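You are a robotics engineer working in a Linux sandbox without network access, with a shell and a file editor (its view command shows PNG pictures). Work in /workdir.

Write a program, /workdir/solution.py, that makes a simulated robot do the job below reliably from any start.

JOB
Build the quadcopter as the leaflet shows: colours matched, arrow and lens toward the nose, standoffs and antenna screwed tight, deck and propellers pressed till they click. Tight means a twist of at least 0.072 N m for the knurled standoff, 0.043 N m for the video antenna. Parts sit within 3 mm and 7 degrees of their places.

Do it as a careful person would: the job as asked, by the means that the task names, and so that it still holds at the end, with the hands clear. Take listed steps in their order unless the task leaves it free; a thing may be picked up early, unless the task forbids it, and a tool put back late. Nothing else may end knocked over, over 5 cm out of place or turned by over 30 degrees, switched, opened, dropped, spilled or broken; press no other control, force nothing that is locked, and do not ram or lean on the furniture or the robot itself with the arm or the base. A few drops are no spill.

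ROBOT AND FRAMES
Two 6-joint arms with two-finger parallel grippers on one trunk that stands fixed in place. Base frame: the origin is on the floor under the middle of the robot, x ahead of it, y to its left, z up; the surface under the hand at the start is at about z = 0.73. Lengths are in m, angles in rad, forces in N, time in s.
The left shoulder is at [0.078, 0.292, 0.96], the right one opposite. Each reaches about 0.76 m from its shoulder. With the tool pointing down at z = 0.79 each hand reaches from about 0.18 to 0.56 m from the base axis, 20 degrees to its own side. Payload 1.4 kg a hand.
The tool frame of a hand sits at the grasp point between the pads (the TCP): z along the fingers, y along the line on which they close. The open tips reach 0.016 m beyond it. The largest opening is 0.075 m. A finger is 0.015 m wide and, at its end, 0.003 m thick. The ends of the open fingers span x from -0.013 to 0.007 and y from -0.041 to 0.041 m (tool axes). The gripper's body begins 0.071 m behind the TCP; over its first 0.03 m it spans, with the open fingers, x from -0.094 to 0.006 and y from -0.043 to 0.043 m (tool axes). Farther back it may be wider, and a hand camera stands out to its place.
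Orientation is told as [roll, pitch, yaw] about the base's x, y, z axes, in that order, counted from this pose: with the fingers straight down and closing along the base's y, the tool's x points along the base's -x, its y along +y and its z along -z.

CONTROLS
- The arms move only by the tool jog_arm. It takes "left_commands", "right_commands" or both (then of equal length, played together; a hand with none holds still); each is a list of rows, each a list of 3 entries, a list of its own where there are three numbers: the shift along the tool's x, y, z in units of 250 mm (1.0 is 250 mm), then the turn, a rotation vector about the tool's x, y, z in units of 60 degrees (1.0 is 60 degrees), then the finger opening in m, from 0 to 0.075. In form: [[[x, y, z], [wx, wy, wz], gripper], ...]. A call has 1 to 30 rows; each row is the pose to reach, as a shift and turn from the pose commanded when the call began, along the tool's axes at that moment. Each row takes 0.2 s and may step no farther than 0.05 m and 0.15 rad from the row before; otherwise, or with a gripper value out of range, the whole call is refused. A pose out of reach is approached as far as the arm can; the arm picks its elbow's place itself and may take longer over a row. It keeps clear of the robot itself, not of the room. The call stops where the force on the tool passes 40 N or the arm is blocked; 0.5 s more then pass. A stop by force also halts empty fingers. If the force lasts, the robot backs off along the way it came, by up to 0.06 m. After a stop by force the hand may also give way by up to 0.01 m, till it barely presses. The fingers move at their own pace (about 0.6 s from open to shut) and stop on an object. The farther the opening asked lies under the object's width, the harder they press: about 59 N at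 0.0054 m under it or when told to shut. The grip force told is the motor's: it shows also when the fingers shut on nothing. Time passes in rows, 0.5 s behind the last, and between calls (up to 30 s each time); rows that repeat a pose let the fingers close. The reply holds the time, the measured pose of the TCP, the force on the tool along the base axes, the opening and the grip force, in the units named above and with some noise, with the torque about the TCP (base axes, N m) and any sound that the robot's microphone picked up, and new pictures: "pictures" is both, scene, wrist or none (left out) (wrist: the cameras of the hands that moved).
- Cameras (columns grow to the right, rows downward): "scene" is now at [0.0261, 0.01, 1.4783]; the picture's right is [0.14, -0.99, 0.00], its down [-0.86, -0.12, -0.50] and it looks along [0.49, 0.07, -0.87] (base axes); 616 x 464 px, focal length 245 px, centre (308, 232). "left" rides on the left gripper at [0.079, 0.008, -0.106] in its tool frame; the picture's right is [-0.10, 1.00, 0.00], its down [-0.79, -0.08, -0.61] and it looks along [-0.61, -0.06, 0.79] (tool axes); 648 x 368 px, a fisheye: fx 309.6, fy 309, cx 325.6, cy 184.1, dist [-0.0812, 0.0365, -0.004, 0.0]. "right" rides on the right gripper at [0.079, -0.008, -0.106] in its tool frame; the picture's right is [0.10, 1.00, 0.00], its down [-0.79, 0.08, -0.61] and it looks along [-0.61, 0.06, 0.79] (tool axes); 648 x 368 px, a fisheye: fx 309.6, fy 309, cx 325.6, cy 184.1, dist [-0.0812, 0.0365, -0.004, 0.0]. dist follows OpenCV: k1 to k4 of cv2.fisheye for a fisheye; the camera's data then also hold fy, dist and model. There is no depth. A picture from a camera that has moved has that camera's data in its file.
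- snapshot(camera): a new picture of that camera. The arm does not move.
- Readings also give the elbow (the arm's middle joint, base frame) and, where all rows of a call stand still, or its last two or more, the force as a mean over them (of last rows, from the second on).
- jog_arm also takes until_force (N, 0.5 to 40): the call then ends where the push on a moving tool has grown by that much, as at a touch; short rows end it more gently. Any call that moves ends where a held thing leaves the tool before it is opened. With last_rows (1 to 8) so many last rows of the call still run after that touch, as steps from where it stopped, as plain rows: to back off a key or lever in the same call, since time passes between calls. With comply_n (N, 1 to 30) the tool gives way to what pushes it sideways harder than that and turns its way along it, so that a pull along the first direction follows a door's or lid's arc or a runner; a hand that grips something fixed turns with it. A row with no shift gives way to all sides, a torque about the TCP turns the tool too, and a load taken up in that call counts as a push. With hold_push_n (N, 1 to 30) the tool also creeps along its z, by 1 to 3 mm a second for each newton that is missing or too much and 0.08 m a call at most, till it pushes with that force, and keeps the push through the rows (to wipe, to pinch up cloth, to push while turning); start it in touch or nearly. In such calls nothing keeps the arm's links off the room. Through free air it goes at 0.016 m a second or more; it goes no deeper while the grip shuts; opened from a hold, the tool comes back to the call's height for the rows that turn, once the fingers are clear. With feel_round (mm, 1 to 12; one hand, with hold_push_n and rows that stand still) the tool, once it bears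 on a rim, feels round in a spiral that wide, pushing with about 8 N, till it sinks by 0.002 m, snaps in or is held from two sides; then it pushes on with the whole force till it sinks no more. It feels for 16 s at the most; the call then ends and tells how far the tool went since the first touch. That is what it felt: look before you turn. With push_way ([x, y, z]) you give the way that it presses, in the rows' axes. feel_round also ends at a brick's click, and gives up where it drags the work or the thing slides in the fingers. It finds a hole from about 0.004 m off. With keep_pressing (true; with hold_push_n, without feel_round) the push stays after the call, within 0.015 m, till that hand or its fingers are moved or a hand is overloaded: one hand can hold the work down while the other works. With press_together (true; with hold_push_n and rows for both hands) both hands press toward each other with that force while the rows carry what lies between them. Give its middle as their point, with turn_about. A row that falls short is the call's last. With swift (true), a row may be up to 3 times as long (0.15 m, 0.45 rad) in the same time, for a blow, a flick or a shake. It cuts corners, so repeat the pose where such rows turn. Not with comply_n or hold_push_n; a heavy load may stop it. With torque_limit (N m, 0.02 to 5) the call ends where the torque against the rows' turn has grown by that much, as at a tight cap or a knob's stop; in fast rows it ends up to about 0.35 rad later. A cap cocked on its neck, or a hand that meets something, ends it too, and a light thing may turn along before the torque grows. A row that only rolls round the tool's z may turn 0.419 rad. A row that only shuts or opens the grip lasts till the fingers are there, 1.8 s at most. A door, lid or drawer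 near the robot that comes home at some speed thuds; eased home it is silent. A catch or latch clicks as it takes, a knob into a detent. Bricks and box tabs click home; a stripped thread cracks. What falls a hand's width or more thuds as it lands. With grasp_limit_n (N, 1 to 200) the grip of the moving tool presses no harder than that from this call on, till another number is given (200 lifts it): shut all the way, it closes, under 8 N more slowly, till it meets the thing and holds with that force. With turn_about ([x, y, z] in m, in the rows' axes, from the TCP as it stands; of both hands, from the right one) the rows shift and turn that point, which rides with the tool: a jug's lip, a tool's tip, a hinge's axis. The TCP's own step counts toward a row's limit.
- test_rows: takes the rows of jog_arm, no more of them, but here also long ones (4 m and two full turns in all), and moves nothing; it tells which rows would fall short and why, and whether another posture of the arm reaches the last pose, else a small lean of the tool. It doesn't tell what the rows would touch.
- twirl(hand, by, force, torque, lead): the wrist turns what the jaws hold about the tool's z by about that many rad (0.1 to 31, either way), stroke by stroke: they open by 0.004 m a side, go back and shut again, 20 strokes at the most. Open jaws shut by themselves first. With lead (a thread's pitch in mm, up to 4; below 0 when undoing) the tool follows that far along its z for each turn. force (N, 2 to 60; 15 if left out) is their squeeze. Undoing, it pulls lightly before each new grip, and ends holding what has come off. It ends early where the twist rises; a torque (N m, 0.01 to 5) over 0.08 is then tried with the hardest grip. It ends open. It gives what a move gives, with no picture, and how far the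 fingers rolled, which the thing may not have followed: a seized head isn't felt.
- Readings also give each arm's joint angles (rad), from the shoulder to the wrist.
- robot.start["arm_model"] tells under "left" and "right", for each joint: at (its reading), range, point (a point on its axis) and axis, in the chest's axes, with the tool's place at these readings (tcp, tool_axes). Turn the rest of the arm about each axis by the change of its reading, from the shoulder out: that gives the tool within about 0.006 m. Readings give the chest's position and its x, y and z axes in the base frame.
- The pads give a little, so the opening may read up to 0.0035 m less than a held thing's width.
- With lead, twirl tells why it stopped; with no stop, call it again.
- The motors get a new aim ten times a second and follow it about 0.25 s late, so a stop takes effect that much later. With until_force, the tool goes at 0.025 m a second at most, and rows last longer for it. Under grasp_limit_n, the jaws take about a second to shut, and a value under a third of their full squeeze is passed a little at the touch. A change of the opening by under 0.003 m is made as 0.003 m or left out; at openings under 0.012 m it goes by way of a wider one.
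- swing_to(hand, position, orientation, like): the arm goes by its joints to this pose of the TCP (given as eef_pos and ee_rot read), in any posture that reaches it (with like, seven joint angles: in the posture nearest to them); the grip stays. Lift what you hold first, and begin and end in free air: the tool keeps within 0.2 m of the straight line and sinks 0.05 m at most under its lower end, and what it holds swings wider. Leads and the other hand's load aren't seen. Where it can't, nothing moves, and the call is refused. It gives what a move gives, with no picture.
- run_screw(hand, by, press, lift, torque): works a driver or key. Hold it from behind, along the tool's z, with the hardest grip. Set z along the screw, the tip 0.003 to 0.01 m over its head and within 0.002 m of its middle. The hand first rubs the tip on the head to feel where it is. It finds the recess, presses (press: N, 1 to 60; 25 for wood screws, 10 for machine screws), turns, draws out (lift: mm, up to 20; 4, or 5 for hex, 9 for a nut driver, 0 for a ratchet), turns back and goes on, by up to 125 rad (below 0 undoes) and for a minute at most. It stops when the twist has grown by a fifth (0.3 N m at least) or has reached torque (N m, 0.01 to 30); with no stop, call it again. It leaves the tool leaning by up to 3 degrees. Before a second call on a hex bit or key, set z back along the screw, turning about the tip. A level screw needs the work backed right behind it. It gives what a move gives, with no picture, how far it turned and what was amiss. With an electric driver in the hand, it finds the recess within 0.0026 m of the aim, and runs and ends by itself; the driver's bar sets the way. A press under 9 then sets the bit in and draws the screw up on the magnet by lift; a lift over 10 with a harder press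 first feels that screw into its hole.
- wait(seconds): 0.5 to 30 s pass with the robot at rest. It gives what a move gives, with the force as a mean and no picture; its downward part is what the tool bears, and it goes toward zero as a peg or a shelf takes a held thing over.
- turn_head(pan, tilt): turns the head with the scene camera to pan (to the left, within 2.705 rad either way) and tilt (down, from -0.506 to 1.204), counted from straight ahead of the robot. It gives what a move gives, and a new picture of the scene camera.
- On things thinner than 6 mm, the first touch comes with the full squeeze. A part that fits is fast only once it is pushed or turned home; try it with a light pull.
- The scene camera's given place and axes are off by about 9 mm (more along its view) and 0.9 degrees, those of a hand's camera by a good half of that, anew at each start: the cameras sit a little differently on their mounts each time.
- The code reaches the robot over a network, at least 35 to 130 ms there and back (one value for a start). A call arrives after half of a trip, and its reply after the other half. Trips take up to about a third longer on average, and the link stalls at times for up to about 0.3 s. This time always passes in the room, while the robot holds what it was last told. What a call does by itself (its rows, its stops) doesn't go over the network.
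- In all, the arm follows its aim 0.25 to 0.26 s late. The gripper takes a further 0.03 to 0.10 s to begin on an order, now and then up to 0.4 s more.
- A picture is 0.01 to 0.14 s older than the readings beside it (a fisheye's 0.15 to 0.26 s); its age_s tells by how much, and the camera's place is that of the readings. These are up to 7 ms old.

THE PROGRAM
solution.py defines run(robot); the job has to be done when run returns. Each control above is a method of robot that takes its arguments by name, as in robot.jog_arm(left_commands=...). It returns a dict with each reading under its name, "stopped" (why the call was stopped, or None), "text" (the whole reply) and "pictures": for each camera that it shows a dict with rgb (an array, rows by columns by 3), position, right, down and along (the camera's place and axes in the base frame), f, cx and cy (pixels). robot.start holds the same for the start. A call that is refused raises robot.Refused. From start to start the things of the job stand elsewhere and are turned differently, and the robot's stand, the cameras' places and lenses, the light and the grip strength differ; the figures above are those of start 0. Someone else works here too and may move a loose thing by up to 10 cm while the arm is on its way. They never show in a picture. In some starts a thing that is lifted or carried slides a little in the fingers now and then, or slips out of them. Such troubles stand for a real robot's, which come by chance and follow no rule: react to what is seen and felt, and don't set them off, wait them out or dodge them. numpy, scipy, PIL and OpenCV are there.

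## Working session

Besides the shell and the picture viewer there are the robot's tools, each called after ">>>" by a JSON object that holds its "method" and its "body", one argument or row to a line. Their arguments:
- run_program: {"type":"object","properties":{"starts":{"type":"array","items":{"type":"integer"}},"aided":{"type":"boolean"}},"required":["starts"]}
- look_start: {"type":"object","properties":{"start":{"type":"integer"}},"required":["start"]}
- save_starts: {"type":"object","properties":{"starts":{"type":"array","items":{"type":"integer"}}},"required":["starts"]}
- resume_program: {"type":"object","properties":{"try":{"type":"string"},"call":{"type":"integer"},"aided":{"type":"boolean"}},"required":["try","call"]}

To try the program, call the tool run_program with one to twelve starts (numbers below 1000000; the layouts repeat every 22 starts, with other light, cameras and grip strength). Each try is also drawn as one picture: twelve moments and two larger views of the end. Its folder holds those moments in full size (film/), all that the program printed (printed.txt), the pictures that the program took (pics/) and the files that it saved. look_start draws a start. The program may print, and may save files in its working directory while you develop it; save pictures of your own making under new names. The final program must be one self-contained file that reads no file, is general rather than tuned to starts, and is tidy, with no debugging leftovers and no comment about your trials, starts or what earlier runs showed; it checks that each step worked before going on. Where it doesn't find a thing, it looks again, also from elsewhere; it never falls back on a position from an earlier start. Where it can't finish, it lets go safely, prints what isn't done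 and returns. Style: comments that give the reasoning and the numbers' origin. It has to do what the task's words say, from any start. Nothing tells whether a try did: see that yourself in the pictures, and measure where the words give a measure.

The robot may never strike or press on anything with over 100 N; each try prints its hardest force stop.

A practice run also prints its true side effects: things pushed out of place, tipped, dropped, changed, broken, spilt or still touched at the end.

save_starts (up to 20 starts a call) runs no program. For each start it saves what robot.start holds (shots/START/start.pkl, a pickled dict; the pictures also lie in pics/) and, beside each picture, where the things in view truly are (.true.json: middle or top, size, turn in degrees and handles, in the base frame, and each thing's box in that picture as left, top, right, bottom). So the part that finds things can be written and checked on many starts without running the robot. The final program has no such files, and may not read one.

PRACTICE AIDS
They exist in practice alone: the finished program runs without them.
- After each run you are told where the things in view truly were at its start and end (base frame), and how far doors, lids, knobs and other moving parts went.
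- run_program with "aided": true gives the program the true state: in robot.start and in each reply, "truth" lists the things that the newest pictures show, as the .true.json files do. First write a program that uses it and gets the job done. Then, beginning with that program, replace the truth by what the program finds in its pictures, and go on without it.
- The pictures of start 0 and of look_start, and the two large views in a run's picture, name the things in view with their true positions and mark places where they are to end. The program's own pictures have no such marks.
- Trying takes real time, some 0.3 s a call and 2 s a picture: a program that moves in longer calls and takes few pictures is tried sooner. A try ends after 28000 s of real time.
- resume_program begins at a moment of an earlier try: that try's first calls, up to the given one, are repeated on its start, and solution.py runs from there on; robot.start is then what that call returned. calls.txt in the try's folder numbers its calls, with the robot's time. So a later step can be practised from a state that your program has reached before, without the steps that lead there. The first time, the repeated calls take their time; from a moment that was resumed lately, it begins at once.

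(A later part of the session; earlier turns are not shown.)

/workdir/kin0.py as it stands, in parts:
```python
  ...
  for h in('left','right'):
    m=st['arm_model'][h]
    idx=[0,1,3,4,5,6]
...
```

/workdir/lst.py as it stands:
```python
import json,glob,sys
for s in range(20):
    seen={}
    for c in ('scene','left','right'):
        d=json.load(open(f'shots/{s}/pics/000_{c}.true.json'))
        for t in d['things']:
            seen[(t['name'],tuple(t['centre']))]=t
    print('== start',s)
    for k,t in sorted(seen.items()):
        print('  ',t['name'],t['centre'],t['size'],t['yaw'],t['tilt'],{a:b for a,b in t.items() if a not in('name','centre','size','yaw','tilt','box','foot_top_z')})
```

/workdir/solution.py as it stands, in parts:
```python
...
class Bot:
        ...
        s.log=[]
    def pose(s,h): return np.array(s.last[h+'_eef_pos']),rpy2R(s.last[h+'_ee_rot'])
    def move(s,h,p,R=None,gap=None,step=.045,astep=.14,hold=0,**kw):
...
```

View /workdir/v/right.png

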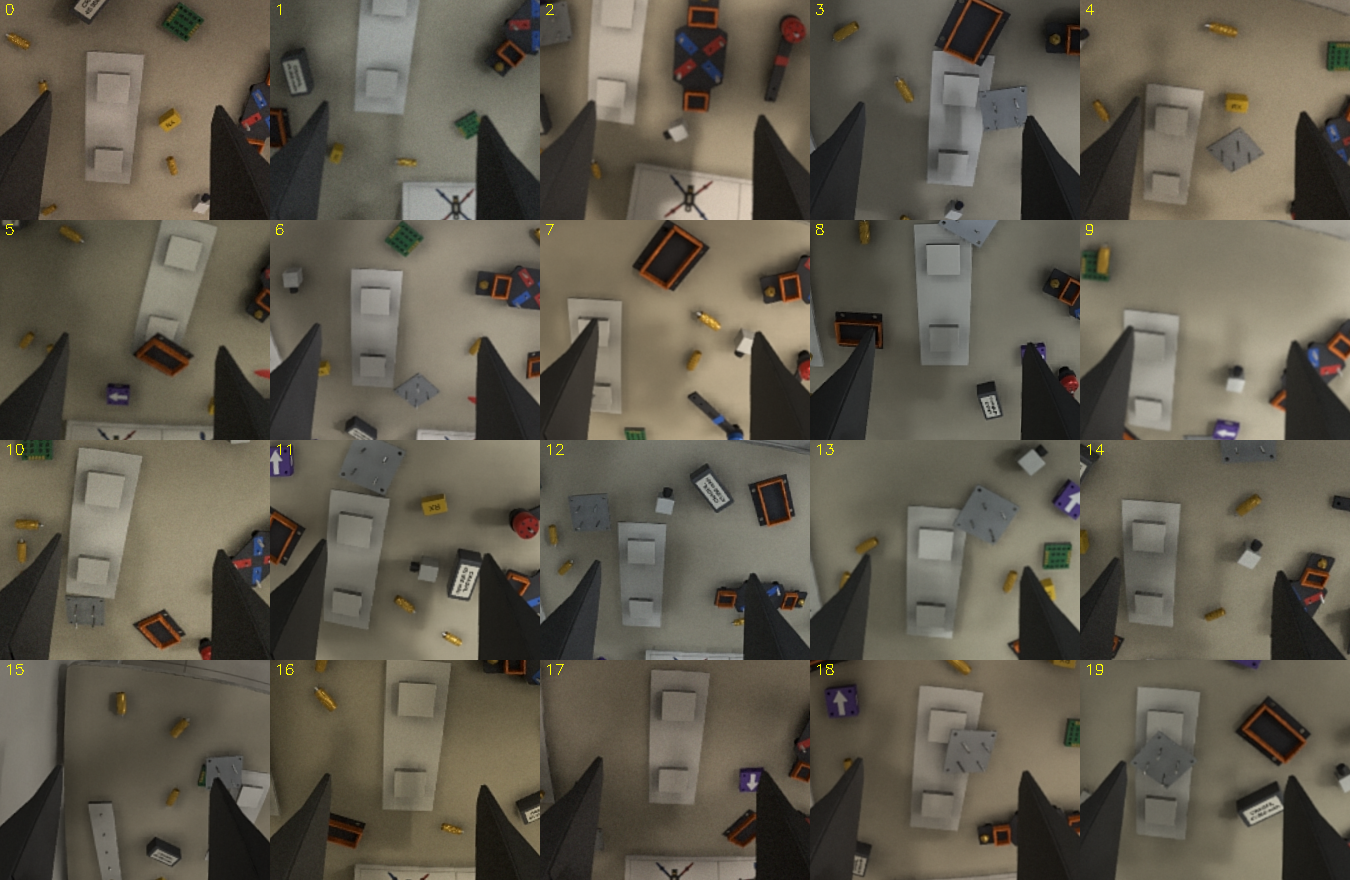

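```bash
cd /workdir; cat > lib0.py <<'E'
import numpy as np, cv2, pickle, time
from scipy.spatial.transform import Rotation as Rot
np.set_printoptions(precision=4,suppress=True,linewidth=170)
R0=np.diag([-1.,1,-1])
def rpy2R(r): return Rot.from_euler('xyz',r).as_matrix()@R0
def R2rpy(R): return Rot.from_matrix(R@R0).as_euler('xyz')
def Rz(a): c,s=np.cos(a),np.sin(a); return np.array([[c,-s,0],[s,c,0],[0,0,1.]])
def Ry(a): c,s=np.cos(a),np.sin(a); return np.array([[c,0,s],[0,1.,0],[-s,0,c]])
def Rx(a): c,s=np.cos(a),np.sin(a); return np.array([[1.,0,0],[0,c,-s],[0,s,c]])
LO=np.array([-2.583,-1.536,.035,-1.536,.035,-2.059]);HI=np.array([3.019,2.059,3.054,1.536,3.107,2.059])
SG={'left':-1,'right':1}
def fk(h,q):
    s=SG[h];A=Rz(s*q[0]);p=np.array([.06,-.3*s,.96])+A@[.02,0,0]
    A=A@Ry(q[1]);p=p+A@[0,0,.264]
    A=A@Ry(q[2]);p=p+A@[-.06,0,.245]
    A=A@Ry(q[3]);p=p+A@[0,0,.074]
    A=A@Rx(s*(q[4]-np.pi/2))@Rz(s*q[5])
    return p+A@[.044,0,.1663],A
def ik(h,p,R):
    s=SG[h];W=p-R@[.044,0,.1663]-[.06,-.3*s,.96]
    a=np.arctan2(W[1],W[0]);M=Rz(-a)@R
    th=np.arctan2(M[0,2],M[2,2])%(2*np.pi);b=np.arcsin(-M[1,2]);c=np.arctan2(M[1,0],M[1,1])
    r=np.hypot(W[0],W[1])-.02-.074*np.sin(th);z=W[2]-.074*np.cos(th)
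    l1,l2=.264,np.hypot(.06,.245);ce=(r*r+z*z-l1*l1-l2*l2)/(2*l1*l2)
    if abs(ce)>1: return None
    e=np.arccos(ce);q2=np.arctan2(r,z)-np.arctan2(l2*np.sin(e),l1+l2*ce);q3=e+np.arctan2(.06,.245)
    return np.array([s*a,q2,q3,th-q2-q3,s*b+np.pi/2,s*c])
def ok(h,p,R,m=.06):
    q=ik(h,p,R)
    return q is not None and (q>LO+m).all() and (q<HI-m).all() and q[2]>.5
class Bot:
    def __init__(s,robot):
        s.r=robot; s.last=robot.start; s.cmd={}; s.gap={}
        for h in('left','right'):
            s.cmd[h]=s.pose(h); s.gap[h]=min(.075,s.last[h+'_finger_gap'])
        s.log=[]
    def pose(s,h): return np.array(s.last[h+'_eef_pos']),rpy2R(s.last[h+'_ee_rot'])
    def q(s,h): return ik(h,*s.pose(h))
    def rows(s,h,poses,gap=None,**kw):
        p0,Rs=s.cmd[h]
        if gap is None: gap=s.gap[h]
        rows=[[list(Rs.T@(p-p0)/.25),list(Rot.from_matrix(Rs.T@R).as_rotvec()/(np.pi/3)),gap] for p,R in poses]
        s.last=s.r.jog_arm(**{h+'_commands':rows},**kw)
        s.cmd[h]=poses[-1]; s.gap[h]=gap
        p,R=poses[-1]
        s.log.append(('move',h,{k:v for k,v in s.last.items() if k!='pictures'},(p,R)))
        if s.last['stopped']: print('STOP',s.last['stopped'])
        return s.last
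    def jmove(s,h,p,R,hold=0,gap=None,**kw):
        q0=ik(h,*s.cmd[h]);q1=ik(h,np.array(p),R)
        for n in range(1,100):
            P=[fk(h,q0+(q1-q0)*k/n) for k in range(n+1)]
            if all(np.linalg.norm(a[0]-b[0])<.047 and Rot.from_matrix(a[1].T@b[1]).magnitude()<.142 for a,b in zip(P,P[1:])): break
        P=P[1:]+[P[-1]]*hold
        while len(P)>30: s.rows(h,P[:25],gap); P=P[25:]
        return s.rows(h,P,gap,**kw)
    def move(s,h,p,R=None,gap=None,step=.045,astep=.14,hold=0,**kw):
        p0,Rs=s.cmd[h]
        if R is None: R=Rs
        p=np.array(p,float)
        rv=Rot.from_matrix(Rs.T@R).as_rotvec(); d=p-p0
        n=max(1,int(np.ceil(max(np.linalg.norm(d)/step,np.linalg.norm(rv)/astep))))
        P=[(p0+d*k/n,Rs@Rot.from_rotvec(rv*k/n).as_matrix()) for k in range(1,n+1)]
        P+=[P[-1]]*hold
        while len(P)>30: s.rows(h,P[:25],gap); P=P[25:]
        return s.rows(h,P,gap,**kw)
    def snap(s,c,tag=''):
        r=s.r.snapshot(camera=c)
        s.log.append(('snap',c,r,tag))
        return r
    def save(s):
        pickle.dump(s.log,open('log.pkl','wb'))
E
cat > t.py <<'E'
from lib0 import *
st=pickle.load(open('shots/7/start.pkl','rb'))
for h in('left','right'):
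    m=st['arm_model'][h];q=np.array(m['at'])[[0,1,3,4,5,6]]
    p,R=fk(h,q);print(p,st[h+'_eef_pos'],R2rpy(R),st[h+'_ee_rot'],ik(h,p,R)-q)
p=st['pictures']['scene']
im=cv2.resize(p['rgb'][100:340,120:520,::-1],None,fx=3,fy=3,interpolation=cv2.INTER_CUBIC)
def pr(X):
    d=X-p['position'];return int(((d@p['right'])/(d@p['along'])*p['f']+p['cx']-120+.5)*3),int(((d@p['down'])/(d@p['along'])*p['f']+p['cy']-100+.5)*3)
for x in np.arange(.2,.81,.1):
    for y in np.arange(-.6,.61,.1):
        c=pr(np.array([x,y,.73]));cv2.circle(im,c,2,(0,255,0),-1)
        if abs(y)<.01: cv2.putText(im,'%.1f'%x,c,0,.5,(0,255,0))
        if abs(x-.2)<.01: cv2.putText(im,'%.1f'%y,c,0,.5,(0,255,0))
cv2.imwrite('v/a.png',im)
E
python3 t.py
```

```text
[0.3135 0.2426 0.954 ] [0.3136, 0.2425, 0.954] [ 0.0034 -0.0092 -0.0003] [0.003, -0.009, 0.0] [ 0. -0.  0.  0.  0.  0.]
[ 0.2701 -0.044   0.9544] [0.2701, -0.0441, 0.9544] [-0.0017 -0.0079  0.0028] [-0.002, -0.009, 0.003] [-0.  0. -0.  0.  0. -0.]
```

View /workdir/v/a.png

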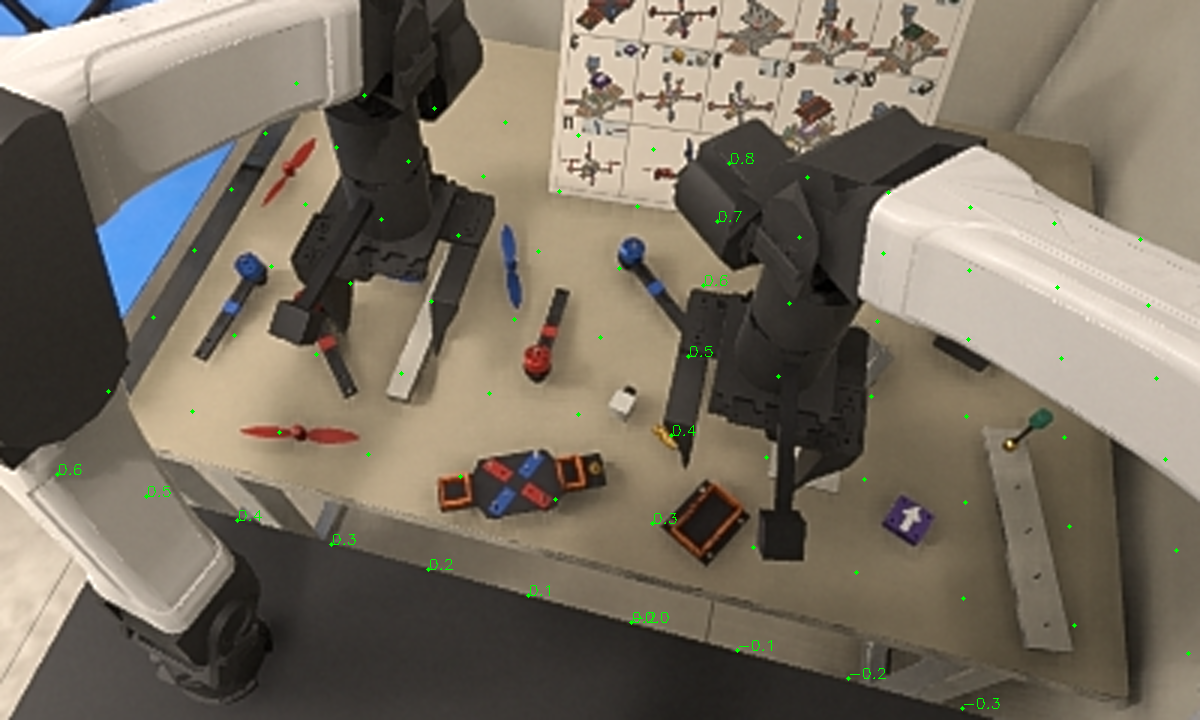

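```bash
cd /workdir; cat > ex1.py <<'E'
def run(robot):
    b=Bot(robot)
    park={'left':[.22,.36,.97],'right':[.22,-.36,.97]}
    b.jmove('left',park['left'],R0); b.jmove('right',park['right'],R0)
    robot.turn_head(pan=0,tilt=1.0)
    T={'left':[('frame',[.296,.143,.74],8),('arm',[.476,.164,.745],6),('prop',[.292,.382,.74],6)],
       'right':[('deck',[.31,-.05,.74],5),('cam',[.411,.065,.74],4),('standoff',[.454,.004,.736],4),('fc',[.357,-.233,.736],4),('plate',[.536,-.174,.75],5),('battery',[.576,-.281,.745],3),('rack',[.34,-.33,.74],3),('antenna',[.47,-.32,.77],3),('green',[.635,-.07,.735],2),('rx',[.637,-.31,.74],2)]}
    for h in('left','right'):
        for name,X,n in T[h]:
            X=np.array(X);C=[]
            zmin=.85 if name in('antenna','rack','battery','rx') else .795
            for yaw in np.arange(-3.1,3.1,.25):
                for pit in(.35,0,-.35,-.7):
                    R=Rz(yaw)@Ry(pit)@R0
                    cam=np.array([.079,0,-.106]);ray=np.array([-.40,0,.917])
                    for d in np.arange(.14,.3,.005):
                        p=X-R@(cam+ray*d)
                        if p[2]>=zmin and (p+R@cam)[2]>.82: break
                    if ok(h,p,R,.1): C.append((p,R,R@ray,d))
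            if not C: print('none',name);continue
            sel=[min(C,key=lambda c:c[2][2]+c[3])]
            while len(sel)<n:
                sel.append(max(C,key=lambda c:min(np.linalg.norm(c[2]-k[2]) for k in sel)-3*c[3]))
            sel.sort(key=lambda c:ik(h,c[0],c[1])[5])
            for p,R,_,d in sel:
                pc,Rc=b.cmd[h]
                up=lambda p,R:p+[0,0,.05] if ok(h,p+[0,0,.05],R,.02) else p
                b.jmove(h,up(pc,Rc),Rc); b.jmove(h,up(p,R),R); r=b.jmove(h,p,R,hold=2)
                b.snap(h,name); print(name,p,round(d,3),(b.pose(h)[0]-p)*1e3)
        pc,Rc=b.cmd[h]
        if ok(h,pc+[0,0,.05],Rc,.02): b.jmove(h,pc+[0,0,.05],Rc)
        b.jmove(h,park[h],R0)
    b.save()
E
cat lib0.py ex1.py > solution.py
```

```text
(no output)
```

>>> {"method": "run_program", "body": {
  "starts": [7]
}}

```text
start 7: the program ran to its end; ended at 291 s after 226 calls; force stops 1, the hardest at 53 N; side effects: none; picture: runs/004_start7/film.png
truly, at the start (base frame, m): quadcopter frame middle [0.296, 0.143, 0.745], turned 25.0 degrees; red motor arm middle [0.476, 0.164, 0.748], turned -179.0 degrees; blue motor arm middle [0.562, 0.06, 0.748], turned 49.0 degrees; red motor arm middle [0.396, 0.393, 0.748], turned 44.0 degrees; blue motor arm middle [0.412, 0.518, 0.748], turned -9.0 degrees; arm clamp plate middle [0.536, -0.174, 0.751], turned -30.0 degrees; green power board middle [0.635, -0.07, 0.734], turned -172.0 degrees; flight controller middle [0.357, -0.233, 0.736], turned -114.0 degrees; nose camera middle [0.411, 0.065, 0.741], turned -104.0 degrees; radio receiver middle [0.637, -0.31, 0.739], turned 3.0 degrees; small flight battery middle [0.576, -0.281, 0.743], turned -24.0 degrees; red propeller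 middle [0.292, 0.382, 0.739], turned 101.0 degrees; blue propeller middle [0.512, 0.388, 0.739], turned -92.0 degrees; red propeller middle [0.63, 0.547, 0.739], turned -7.0 degrees; blue propeller middle [0.559, 0.233, 0.739], turned -157.0 degrees; knurled standoff middle [0.454, 0.004, 0.736], turned -103.0 degrees
truly, at the end (base frame, m): quadcopter frame middle [0.296, 0.143, 0.745], turned 25.0 degrees; red motor arm middle [0.476, 0.164, 0.748], turned -179.0 degrees; blue motor arm middle [0.562, 0.06, 0.748], turned 49.0 degrees; red motor arm middle [0.396, 0.393, 0.748], turned 44.0 degrees; blue motor arm middle [0.412, 0.518, 0.748], turned -9.0 degrees; arm clamp plate middle [0.536, -0.174, 0.751], turned -30.0 degrees; green power board middle [0.635, -0.07, 0.734], turned -172.0 degrees; flight controller middle [0.357, -0.233, 0.736], turned -114.0 degrees; nose camera middle [0.411, 0.065, 0.741], turned -104.0 degrees; radio receiver middle [0.637, -0.31, 0.739], turned 3.0 degrees; small flight battery middle [0.576, -0.281, 0.743], turned -24.0 degrees; red propeller middle [0.292, 0.382, 0.739], turned 101.0 degrees; blue propeller middle [0.512, 0.388, 0.739], turned -92.0 degrees; red propeller middle [0.63, 0.547, 0.739], turned -7.0 degrees; blue propeller middle [0.559, 0.233, 0.739], turned -157.0 degrees; knurled standoff middle [0.454, 0.004, 0.736], turned -103.0 degrees
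8429 -0.8275 47.4638]
prop [0.2995 0.3706 0.7979] 0.18 [ 1.3144  0.5454 49.0204]
deck [ 0.3249 -0.0937  0.7963] 0.195 [ 2.2822 -0.7341  3.1638]
deck [ 0.3044 -0.0625  0.7979] 0.18 [0.9864 1.0829 3.7204]
deck [ 0.2675 -0.068   0.7963] 0.195 [ 1.0013  2.0693 43.2638]
deck [ 0.2719 -0.0239  0.7963] 0.195 [-0.0158  2.4452 44.1638]
deck [ 0.3158 -0.0759  0.7981] 0.185 [ 1.6918  1.4768 42.8281]
cam [0.4259 0.0213 0.7963] 0.195 [ 2.8822 -0.0341 46.4638]
cam [0.3685 0.047  0.7963] 0.195 [ 0.9013  2.2693 45.8638]
cam [0.3729 0.0911 0.7963] 0.195 [-0.2158  1.3452 43.2638]
cam [0.4168 0.0391 0.7981] 0.185 [ 1.5918  1.2768 45.8281]
standoff [ 0.4718 -0.0482  0.7968] 0.205 [ 1.1833  1.8513 46.6271]
standoff [ 0.4032 -0.0175  0.7968] 0.205 [ 1.4603  2.0611 45.5271]
standoff [ 0.4597 -0.0216  0.7991] 0.19 [ 0.359   0.9776 45.8353]
standoff [0.4176 0.0454 0.7968] 0.205 [-0.6279  2.0964 44.3271]
fc [ 0.3345 -0.2833  0.7968] 0.205 [ 1.812  -0.0969 42.7271]
fc [ 0.3052 -0.2141  0.7968] 0.205 [ 0.7695  2.3027 42.6271]
fc [ 0.3532 -0.2163  0.7975] 0.185 [ 1.7509  1.3889 44.2991]
fc [ 0.3438 -0.2556  0.7991] 0.19 [ 1.2341  0.3282 41.8353]
plate [ 0.5378 -0.1768  0.797 ] 0.165 [-30.4189 -30.6189  40.384 ]
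plate [ 0.532  -0.1974  0.7952] 0.17 [-34.7672 -25.1185  54.6556]
plate [ 0.5124 -0.1716  0.7952] 0.17 [-21.9918 -18.6687  53.0556]
plate [ 0.5308 -0.1508  0.7952] 0.17 [-11.4037 -25.0508  63.0556]
plate [ 0.5285 -0.2001  0.7981] 0.175 [ -9.8222 -29.317   50.3138]
battery [ 0.5205 -0.405   0.8457] 0.295 [-40.6224 161.4646  47.4965]
battery [ 0.4484 -0.2344  0.8457] 0.295 [33.2784 -8.3697 47.6965]
battery [ 0.5642 -0.3012  0.853 ] 0.235 [-51.6588  32.9466  17.5999]
rack [ 0.2556 -0.4364  0.8407] 0.295 [225.8223 193.5854  46.9965]
rack [ 0.2279 -0.2533  0.8407] 0.295 [260.2907  16.6146  47.7965]
rack [ 0.3237 -0.3465  0.853 ] 0.24 [191.2667  82.9695  14.0071]
antenna [ 0.431  -0.4071  0.8507] 0.25 [ 45.2948 173.1338  36.9618]
antenna [ 0.3803 -0.2873  0.8507] 0.25 [97.9739 53.9665 37.9618]
antenna [ 0.4574 -0.3416  0.853 ] 0.21 [50.915  86.5697 12.664 ]
green [ 0.6125 -0.1203  0.7958] 0.205 [-235.688   107.9031   83.0271]
green [ 0.5832 -0.0511  0.7958] 0.205 [-282.6305   45.0027   68.5271]
rx [ 0.5526 -0.4164  0.8407] 0.295 [ 17.8223 246.7854  40.9965]
rx [ 0.6253 -0.33    0.853 ] 0.24 [-87.2136 268.582   44.6071]
STOP stopped in row 16 (right hand): the force on the tool passed its limit at 53 N (the readings are from after the stop); the commanded pose is now the measured one
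```

```bash
cd /workdir; ls runs
```

```text
002_start1
003_start0
004_start7
```

```bash
cd /workdir; cat > t.py <<'E'
from lib0 import *
L=pickle.load(open('runs/004_start7/log.pkl','rb'))
std=('clock','left_','right_','chest','head','left joints','right joints')
pe=0
for i,l in enumerate(L):
    if l[0]=='move':
        h=l[1];r=l[2]
        x=[t for t in r['text'].split('\n') if not t.startswith(std)]
        e=(np.array(r[h+'_eef_pos'])-l[3][0])*1e3
        if x or np.abs(e-pe).max()>15: print(i,h,r['clock'],l[3][0],e.round(1),ik(h,*l[3]),x)
        pe=e
print(L[5][2].keys())
E
python3 t.py | cut -c1-420 | head -30
```

```text
4 left 11.6 [0.2706 0.1354 0.7981] [-0.3 -1.5 47.5] [ 1.0279  0.2011  2.564   0.286   1.9094 -1.8376] ["left hand out of reach, approached as far as the arm can: row 1 (row 1: the arm would meet the robot's body; short by 0.021 m and 0.0 rad)"]
38 left 50.9 [0.4862 0.1997 0.8469] [-2.2  0.2 35.4] [ 0.0663  0.836   1.2222  1.2596  0.8897 -1.8463] []
84 right 109.7 [ 0.22 -0.36  1.02] [-2.2  0.8 -0.9] [-0.2861 -0.2138  1.8563  1.4992  1.5708 -0.2861] []
94 right 122.8 [ 0.2675 -0.068   0.7963] [ 1.   2.1 43.3] [ 0.9686  0.1595  2.624  -0.2591  1.925   0.4546] ["right hand out of reach, approached as far as the arm can: row 1 (row 1: the arm would meet the robot's body; short by 0.016 m and 0.0 rad)"]
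108 right 141.4 [0.4259 0.0213 0.8463] [-1.  -2.6 29.4] [ 0.5737  0.7888  1.3102  0.8415  0.8956 -1.2555] []
120 right 157.2 [0.4168 0.0391 0.8481] [-1.  -0.7 29.3] [0.5712 0.7699 1.3929 0.8541 1.2429 1.9419] []
124 right 165.1 [ 0.4718 -0.0482  0.8468] [-2.9  0.3 28.1] [ 0.3964  0.8693  1.1582  1.0576  0.8727 -1.483 ] []
132 right 177.1 [ 0.4597 -0.0216  0.8491] [-2.4 -0.5 29.9] [0.4087 0.8223 1.2933 0.958  1.2272 1.7705] []
153 right 209.9 [ 0.5378 -0.1768  0.847 ] [-23.5 -28.5  48.9] [ 0.2226  1.1078  0.6484  1.5122  1.2437 -1.9484] ['right hand out of reach, approached as far as the arm can: row 27 (row 27: joint 4 at its end (1 is at the shoulder); short by 0.005 m and 0.052 rad)']
160 right 216.7 [ 0.532  -0.1974  0.8452] [-34.1 -24.2  39. ] [ 0.0656  0.7777  1.3341  0.835   0.894  -1.2656] []
161 right 219.9 [ 0.5124 -0.1716  0.8452] [-17.7 -17.3  47.6] [0.3436 0.4887 1.8796 0.1229 1.8509 0.3486] []
164 right 222.3 [ 0.5124 -0.1716  0.8452] [-19.9 -18.   37.9] [0.3436 0.4887 1.8796 0.1229 1.8509 0.3486] []
165 right 224.3 [ 0.5308 -0.1508  0.7952] [-11.5 -25.1  63. ] [0.4521 1.2274 0.6847 1.4203 2.2486 1.8696] ['right hand out of reach, approached as far as the arm can: row 7 (row 7: joint 4 at its end (1 is at the shoulder); short by 0.004 m and 0.105 rad)']
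169 right 228.7 [ 0.5285 -0.2001  0.8481] [ -3.2 -32.   43.4] [0.0122 0.7434 1.4389 0.8548 1.2361 1.8798] []
173 right 233.4 [ 0.5205 -0.405   0.8957] [-18.9 122.1  24.3] [-0.3802  0.8008  1.084   1.2227  0.8715 -1.5177] ['right hand out of reach, approached as far as the arm can: row 8 (row 8: joint 4 at its end (1 is at the shoulder); short by 0.011 m and 0.14 rad)']
174 right 234.8 [ 0.5205 -0.405   0.8457] [-40.6 161.5  47.5] [-0.3802  0.8389  1.2173  1.0512  0.8715 -1.5177] []
176 right 235.8 [ 0.5205 -0.405   0.8957] [-20.8 123.1  25.5] [-0.3802  0.8008  1.084   1.2227  0.8715 -1.5177] []
177 right 236.6 [ 0.4484 -0.2344  0.8957] [ 52.6 -46.7  24.1] [0.2769 0.1616 2.0926 0.2887 1.9583 0.5059] ['right hand out of reach, approached as far as the arm can: row 1 (row 1: joint 4 at its end (1 is at the shoulder); short by 0.013 m and 0.105 rad)']
178 right 238.0 [ 0.4484 -0.2344  0.8457] [33.3 -8.4 47.7] [0.2769 0.2657 2.1938 0.0834 1.9583 0.5059] []
180 right 239.1 [ 0.4484 -0.2344  0.8957] [ 51.9 -46.3  23.8] [0.2769 0.1616 2.0926 0.2887 1.9583 0.5059] []
181 right 239.9 [ 0.5642 -0.3012  0.903 ] [-62.4  21.3  12.7] [-0.1873  0.7682  1.1711  1.0805  1.2418  1.9329] ['right hand out of reach, approached as far as the arm can: row 1 (row 1: joint 4 at its end (1 is at the shoulder); short by 0.004 m and 0.052 rad)']
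184 right 242.3 [ 0.5642 -0.3012  0.903 ] [-63.2  21.8  -1. ] [-0.1873  0.7682  1.1711  1.0805  1.2418  1.9329] []
185 right 243.1 [ 0.2556 -0.4364  0.8907] [244.7 155.4  11.4] [-0.9128  0.0395  2.2009  1.1004  0.8951 -1.883 ] ['right hand out of reach, approached as far as the arm can: row 1 (row 1: joint 4 at its end (1 is at the shoulder); short by 0.016 m and 0.105 rad)']
186 right 244.5 [ 0.2556 -0.4364  0.8407] [225.8 193.6  47. ] [-0.9128  0.1473  2.3123  0.8812  0.8951 -1.883 ] []
188 right 245.6 [ 0.2556 -0.4364  0.8907] [245.9 155.   24.1] [-0.9128  0.0395  2.2009  1.1004  0.8951 -1.883 ] []
189 right 246.4 [ 0.2279 -0.2533  0.8907] [279.  -25.1  20.3] [ 0.688  -0.5679  2.6365  0.8421  2.2378  1.2078] ['right hand out of reach, approached as far as the arm can: row 1 (row 1: joint 4 at its end (1 is at the shoulder); short by 0.009 m and 0.07 rad)']
190 right 247.8 [ 0.2279 -0.2533  0.8407] [260.3  16.6  47.8] [ 0.688  -0.4485  2.7991  0.5601  2.2378  1.2078] []
192 right 249.0 [ 0.2279 -0.2533  0.8907] [277.8 -24.   23. ] [ 0.688  -0.5679  2.6365  0.8421  2.2378  1.2078] []
193 right 249.8 [ 0.3237 -0.3465  0.903 ] [182.5  70.1  10.6] [-0.5392 -0.1107  2.349   0.8167  1.2312  1.8256] ['right hand out of reach, approached as far as the arm can: row 1 (row 1: joint 4 at its end (1 is at the shoulder); short by 0.003 m and 0.105 rad)']
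196 right 252.3 [ 0.3237 -0.3465  0.903 ] [180.6  71.3  -4.8] [-0.5392 -0.1107  2.349   0.8167  1.2312  1.8256] []
```

```bash
cd /workdir; cat > crop.py <<'E'
from lib0 import *
import sys
L=pickle.load(open(sys.argv[1]+'/log.pkl','rb'))
names=sys.argv[2].split(',');sc=float(sys.argv[3]);cols=int(sys.argv[4]);x0,x1,y0,y1=map(int,sys.argv[5:9])
ims=[]
for i,l in enumerate(L):
    if l[0]=='snap' and l[3] in names:
        im=l[2]['pictures'][l[1]]['rgb'][y0:y1,x0:x1][::-1,::-1,::-1]
        im=cv2.resize(im,None,fx=sc,fy=sc,interpolation=cv2.INTER_CUBIC)
        im=(255*(im/255.)**.75).astype(np.uint8)
        cv2.putText(im,'%d %s'%(i,l[3]),(4,14),0,.5,(0,255,255),1);ims.append(im)
while len(ims)%cols: ims.append(np.zeros_like(ims[0]))
cv2.imwrite('v/a.png',np.vstack([np.hstack(ims[k:k+cols]) for k in range(0,len(ims),cols)]))
E
python3 crop.py runs/004_start7 frame 1.6 3 160 490 0 260
```

```text
(no output)
```

View /workdir/v/a.png

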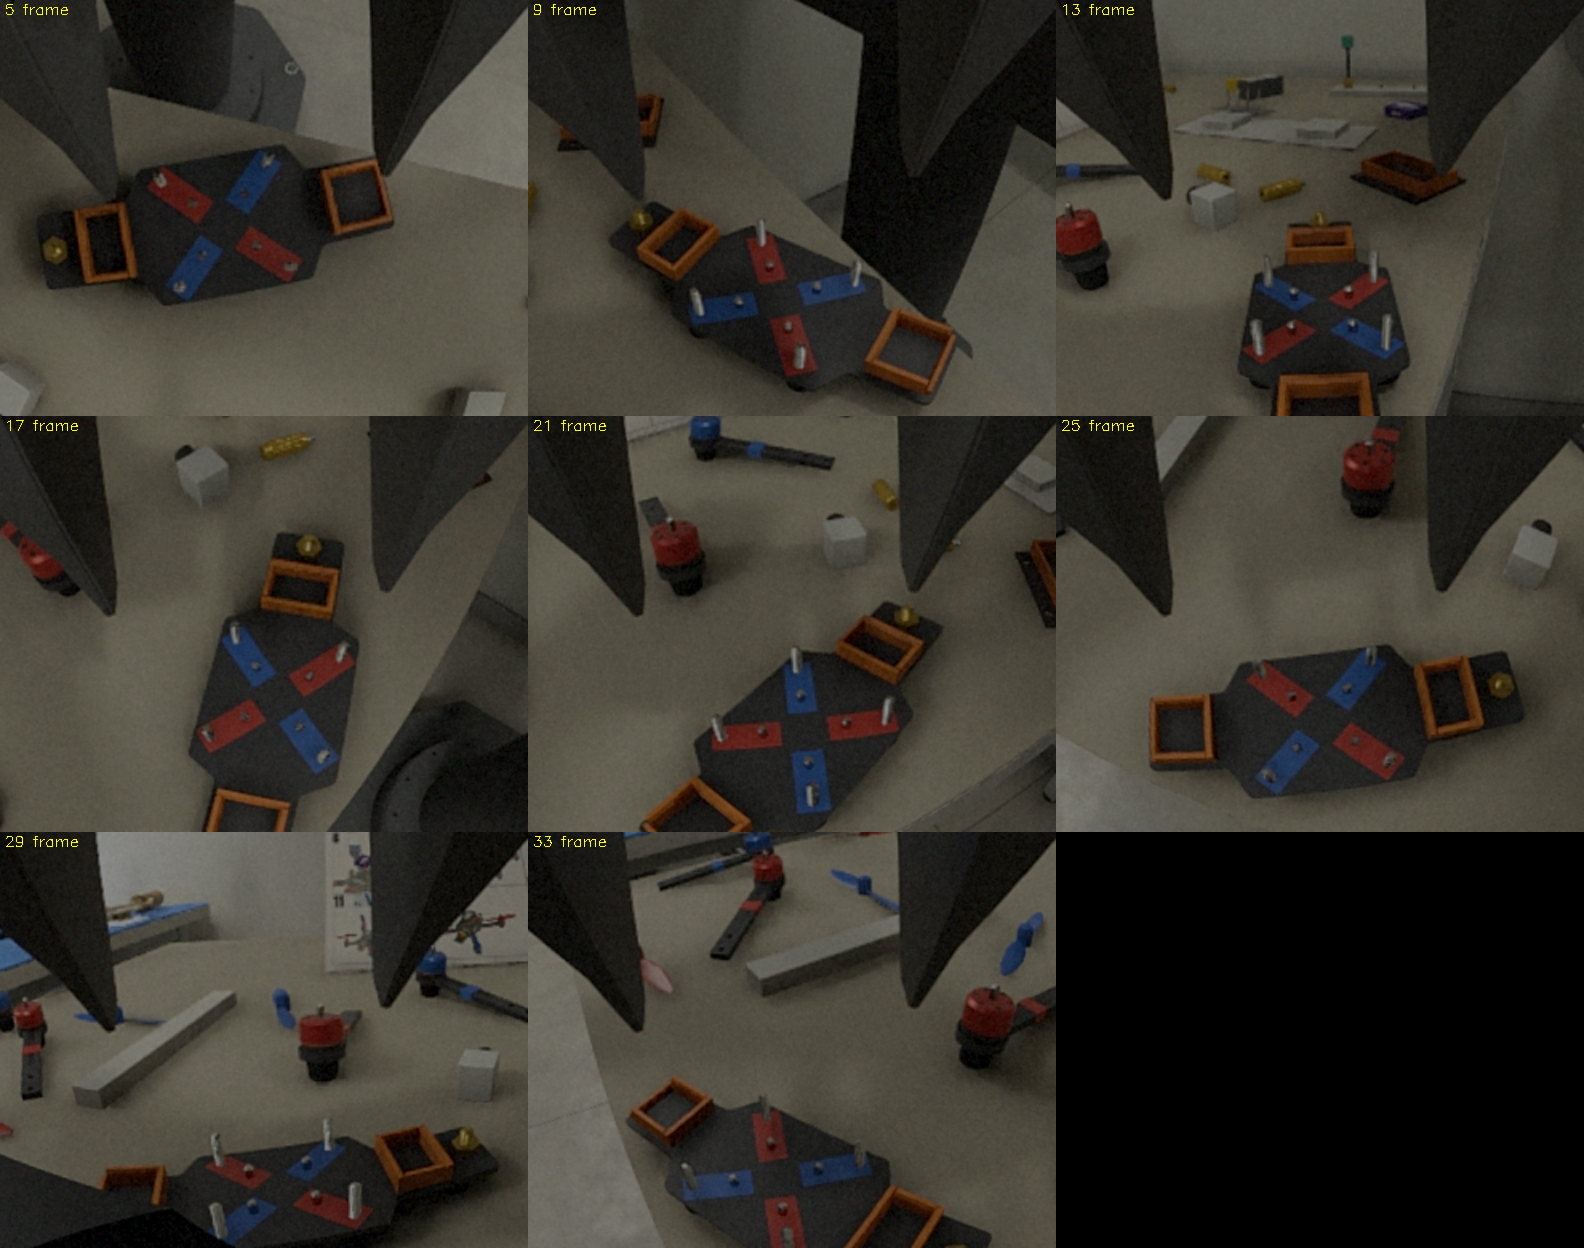

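```bash
cd /workdir; python3 crop.py runs/004_start7 deck,cam,standoff,fc,prop,arm 2 6 250 400 10 140
```

```text
(no output)
```

View /workdir/v/a.png

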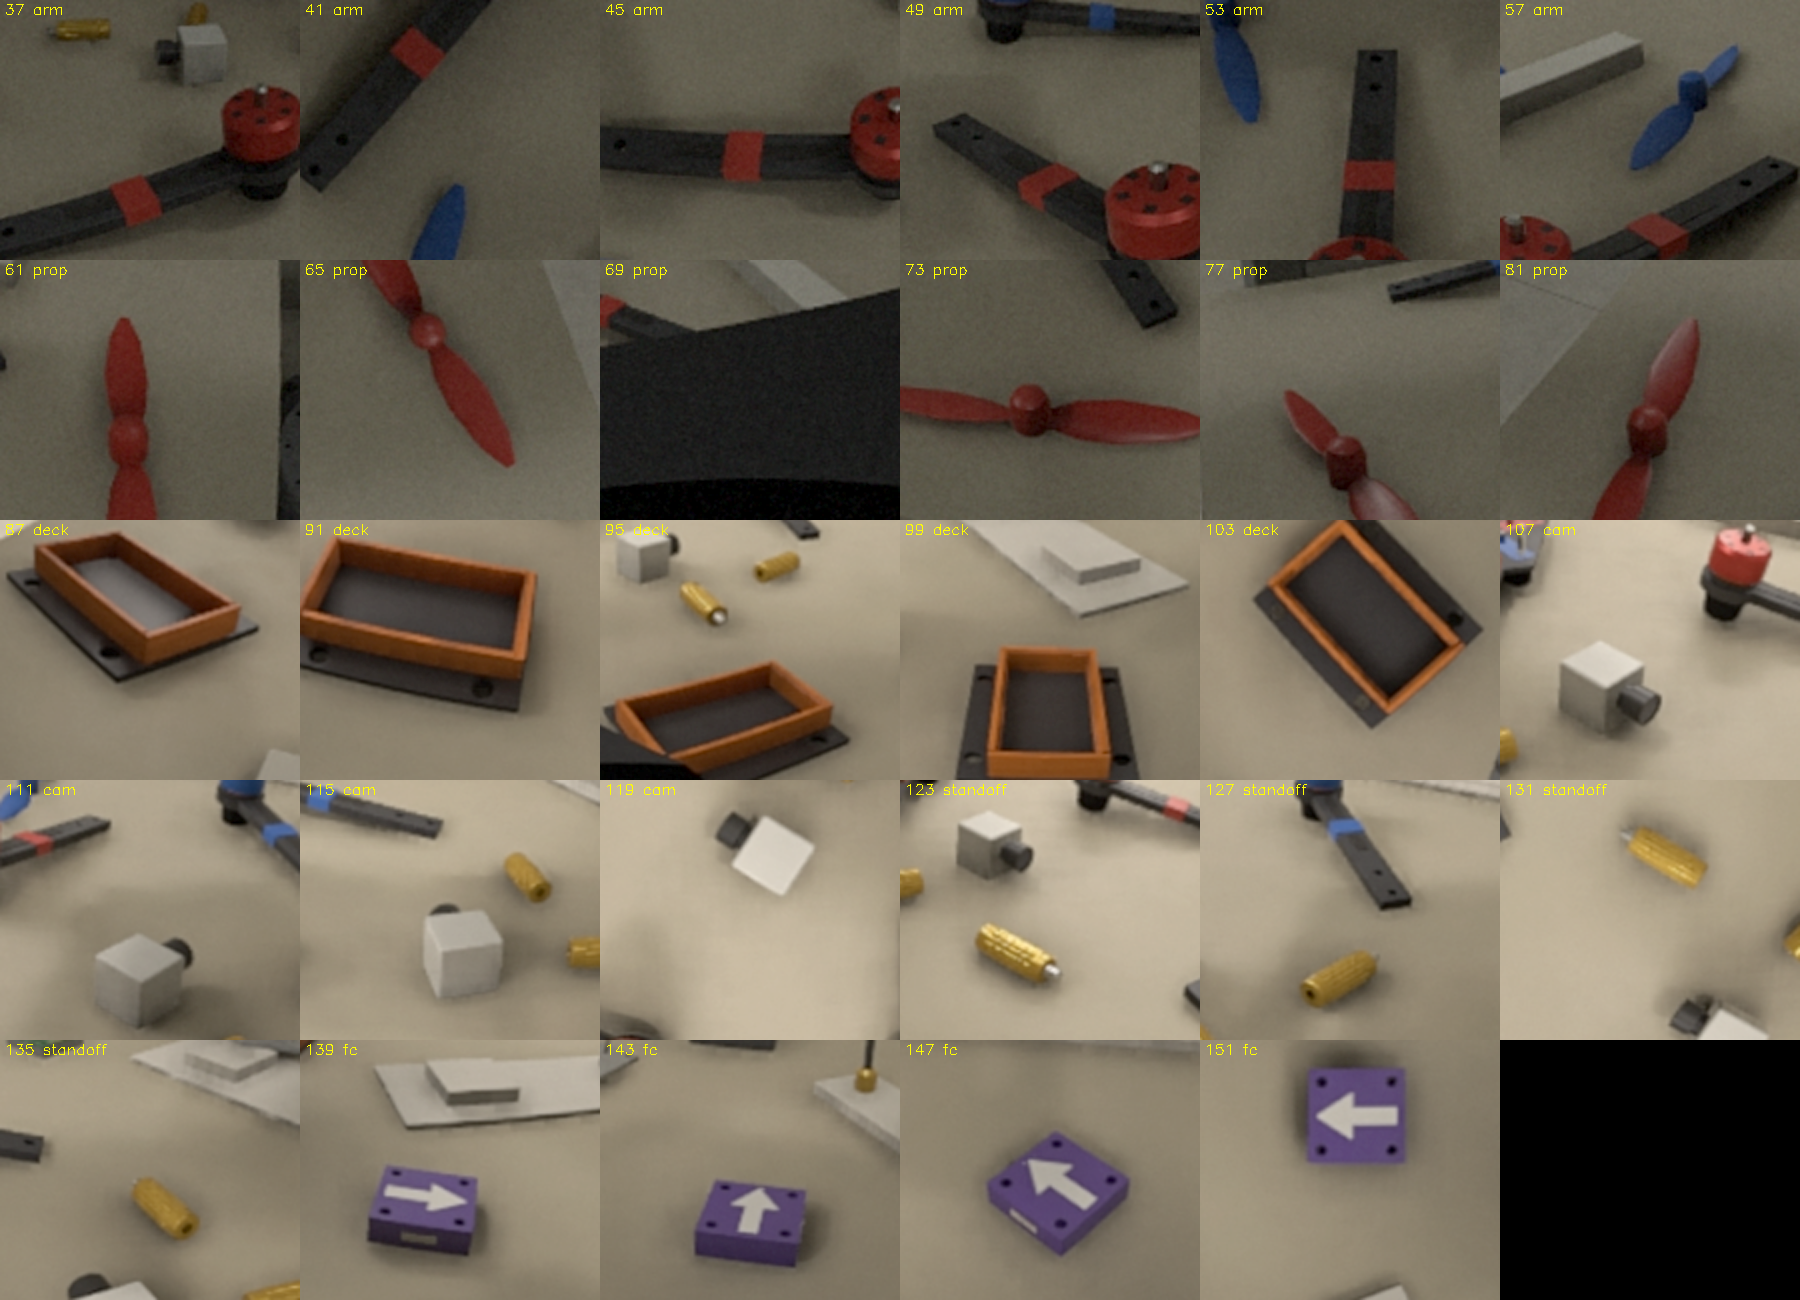

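```bash
cd /workdir; python3 lst.py | awk '/== start 12/,/== start 13/'; cat > grid.py <<'E'
from lib0 import *
import sys
st=pickle.load(open(f'shots/{sys.argv[1]}/start.pkl','rb'))
p=st['pictures']['scene']
im=cv2.resize(p['rgb'][120:340,120:520,::-1],None,fx=3,fy=3,interpolation=cv2.INTER_CUBIC)
def pr(X):
    d=X-p['position'];return int(((d@p['right'])/(d@p['along'])*p['f']+p['cx']-120+.5)*3),int(((d@p['down'])/(d@p['along'])*p['f']+p['cy']-120+.5)*3)
for x in np.arange(.2,.81,.1):
    for y in np.arange(-.6,.61,.1):
        c=pr(np.array([x,y,.73]));cv2.circle(im,c,2,(0,255,0),-1)
        if abs(y)<.01: cv2.putText(im,'%.1f'%x,c,0,.5,(0,255,0))
        if abs(x-.2)<.01: cv2.putText(im,'%.1f'%y,c,0,.5,(0,255,0))
cv2.imwrite('v/b.png',im)
E
python3 grid.py 12
```

```text
== start 12
   arm clamp plate [0.407, -0.357, 0.743] [0.058, 0.058, 0.026] -86.0 0 {}
   blue motor arm [0.361, 0.252, 0.748] [0.131, 0.029, 0.048] 94.0 8 {}
   blue motor arm [0.556, 0.066, 0.748] [0.131, 0.029, 0.048] 7.0 8 {}
   blue propeller [0.512, 0.256, 0.739] [0.124, 0.016, 0.018] 124.0 0 {}
   blue propeller [0.708, 0.358, 0.739] [0.124, 0.016, 0.018] 159.0 0 {}
   flight controller [0.759, -0.369, 0.736] [0.036, 0.036, 0.012] -141.0 0 {}
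   green power board [0.351, -0.451, 0.734] [0.036, 0.036, 0.009] -78.0 0 {}
   knurled standoff [0.362, -0.481, 0.74] [0.012, 0.012, 0.036] -83.0 109 {}
   nose camera [0.378, -0.248, 0.741] [0.022, 0.033, 0.023] 81.0 0 {}
   quadcopter frame [0.542, -0.075, 0.745] [0.064, 0.166, 0.031] -180.0 0 {}
   radio receiver [0.537, -0.551, 0.739] [0.026, 0.016, 0.019] -92.0 0 {}
   red motor arm [0.367, 0.095, 0.748] [0.131, 0.029, 0.048] -85.0 8 {}
   red motor arm [0.425, 0.204, 0.754] [0.131, 0.029, 0.048] 90.0 0 {}
   red propeller [0.44, 0.056, 0.739] [0.124, 0.016, 0.018] 114.0 0 {}
   red propeller [0.661, 0.248, 0.739] [0.124, 0.016, 0.018] -29.0 0 {}
   small flight battery [0.356, -0.188, 0.743] [0.03, 0.06, 0.027] 132.0 0 {}
== start 13
```

View /workdir/v/b.png

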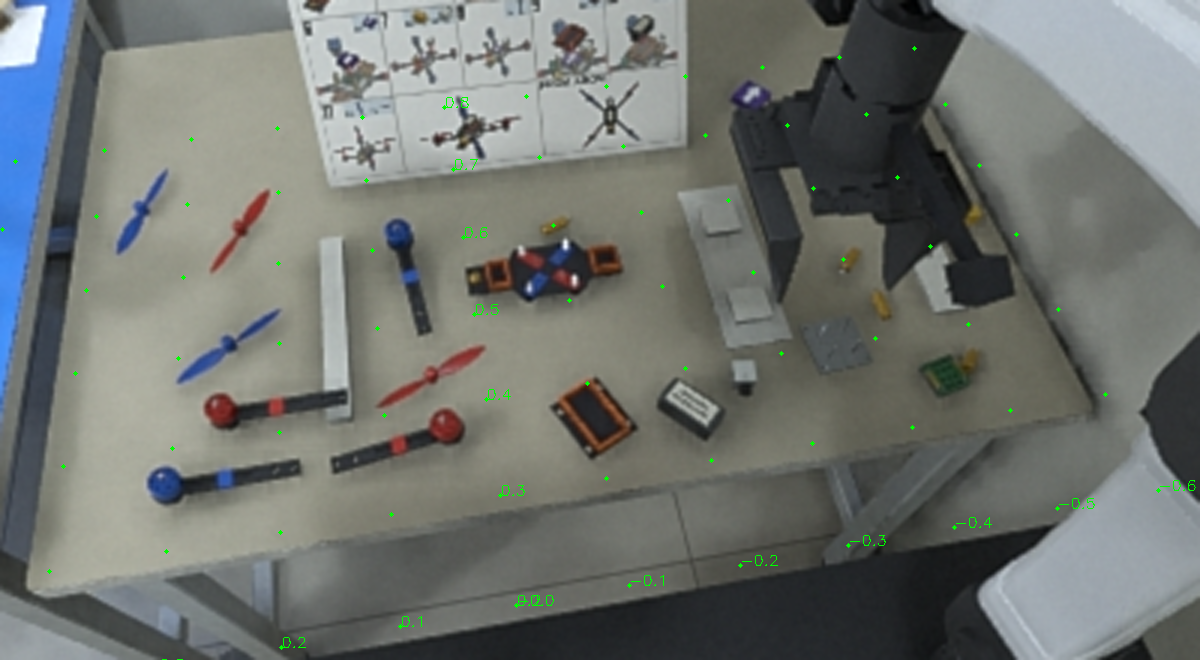

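```bash
cd /workdir; python3 - <<'E'
s=open('lib0.py').read()
s=s.replace("""        if s.last['stopped']: print('STOP',s.last['stopped'])
""","""        if s.last['stopped'] or 'out of reach' in s.last['text']:
            print('STOP',s.last['stopped'],[t for t in s.last['text'].split('\\n') if 'reach' in t]); s.cmd[h]=s.pose(h); s.short=True
        else: s.short=False
""").replace("and q[2]>.5","and .5<q[2]<2.45")
open('lib0.py','w').write(s)
E
cat > ex1.py <<'E'
def run(robot):
    b=Bot(robot)
    park={'left':[.24,.38,.97],'right':[.24,-.38,.97]}
    b.jmove('left',park['left'],R0); b.jmove('right',park['right'],R0)
    robot.turn_head(pan=0,tilt=1.0)
    T={'left':[('arm',[.367,.08,.745],5),('prop',[.44,.056,.74],3)],
       'right':[('frame',[.542,-.075,.74],6),('deck',[.37,-.097,.74],4),('battery',[.356,-.188,.745],4),('cam',[.378,-.248,.74],3),('plate',[.407,-.357,.74],5),('standoff',[.44,-.415,.736],3),('green',[.351,-.451,.735],4),('rx',[.537,-.551,.74],3),('rack',[.48,-.49,.74],2),('antenna',[.65,-.48,.77],2)]}
    for h in('left','right'):
        for name,X,n in T[h]:
            X=np.array(X);C=[]
            zmin=.84 if name in('antenna',) else .80 if name in('arm','prop') else .785
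            for yaw in np.arange(-3.1,3.1,.25):
                for pit in(.35,0,-.35,-.7):
                    R=Rz(yaw)@Ry(pit)@R0
                    cam=np.array([.079,0,-.106]);ray=np.array([-.45,0,.893])
                    for d in np.arange(.14,.3,.005):
                        p=X-R@(cam+ray*d)
                        if p[2]>=zmin and (p+R@cam)[2]>.82: break
                    if ok(h,p,R,.1) and ok(h,p+[0,0,.04],R,.05): C.append((p,R,R@ray,d))
            if not C: print('none',name);continue
            sel=[min(C,key=lambda c:c[2][2]+c[3])]
            while len(sel)<n:
                sel.append(max(C,key=lambda c:min(np.linalg.norm(c[2]-k[2]) for k in sel)-3*c[3]))
            sel.sort(key=lambda c:ik(h,c[0],c[1])[5])
            for p,R,_,d in sel:
                b.jmove(h,p+[0,0,.04],R); r=b.jmove(h,p,R,hold=2)
                b.snap(h,name); print(name,p,round(d,3),(b.pose(h)[0]-p)*1e3)
                b.jmove(h,p+[0,0,.04],R)
        b.jmove(h,park[h],R0)
    # friction test
    h='right';p=np.array([.40,-.16,.81]);R=Rz(.3)@R0
    b.jmove(h,p,R,hold=2);q=ik(h,p,R)
    for j in range(6):
        for dq in(.04,.02,0,-.01,-.02,-.03,-.04,-.02,0):
            b.jmove(h,*fk(h,q+np.eye(6)[j]*dq))
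            print(j,dq,(b.q(h)-q)*1e3,b.last[h+'_ft_force'])
            if dq==0: b.snap(h,'fric%d'%j)
    b.save()
E
cat lib0.py ex1.py > solution.py
```

```text
(no output)
```

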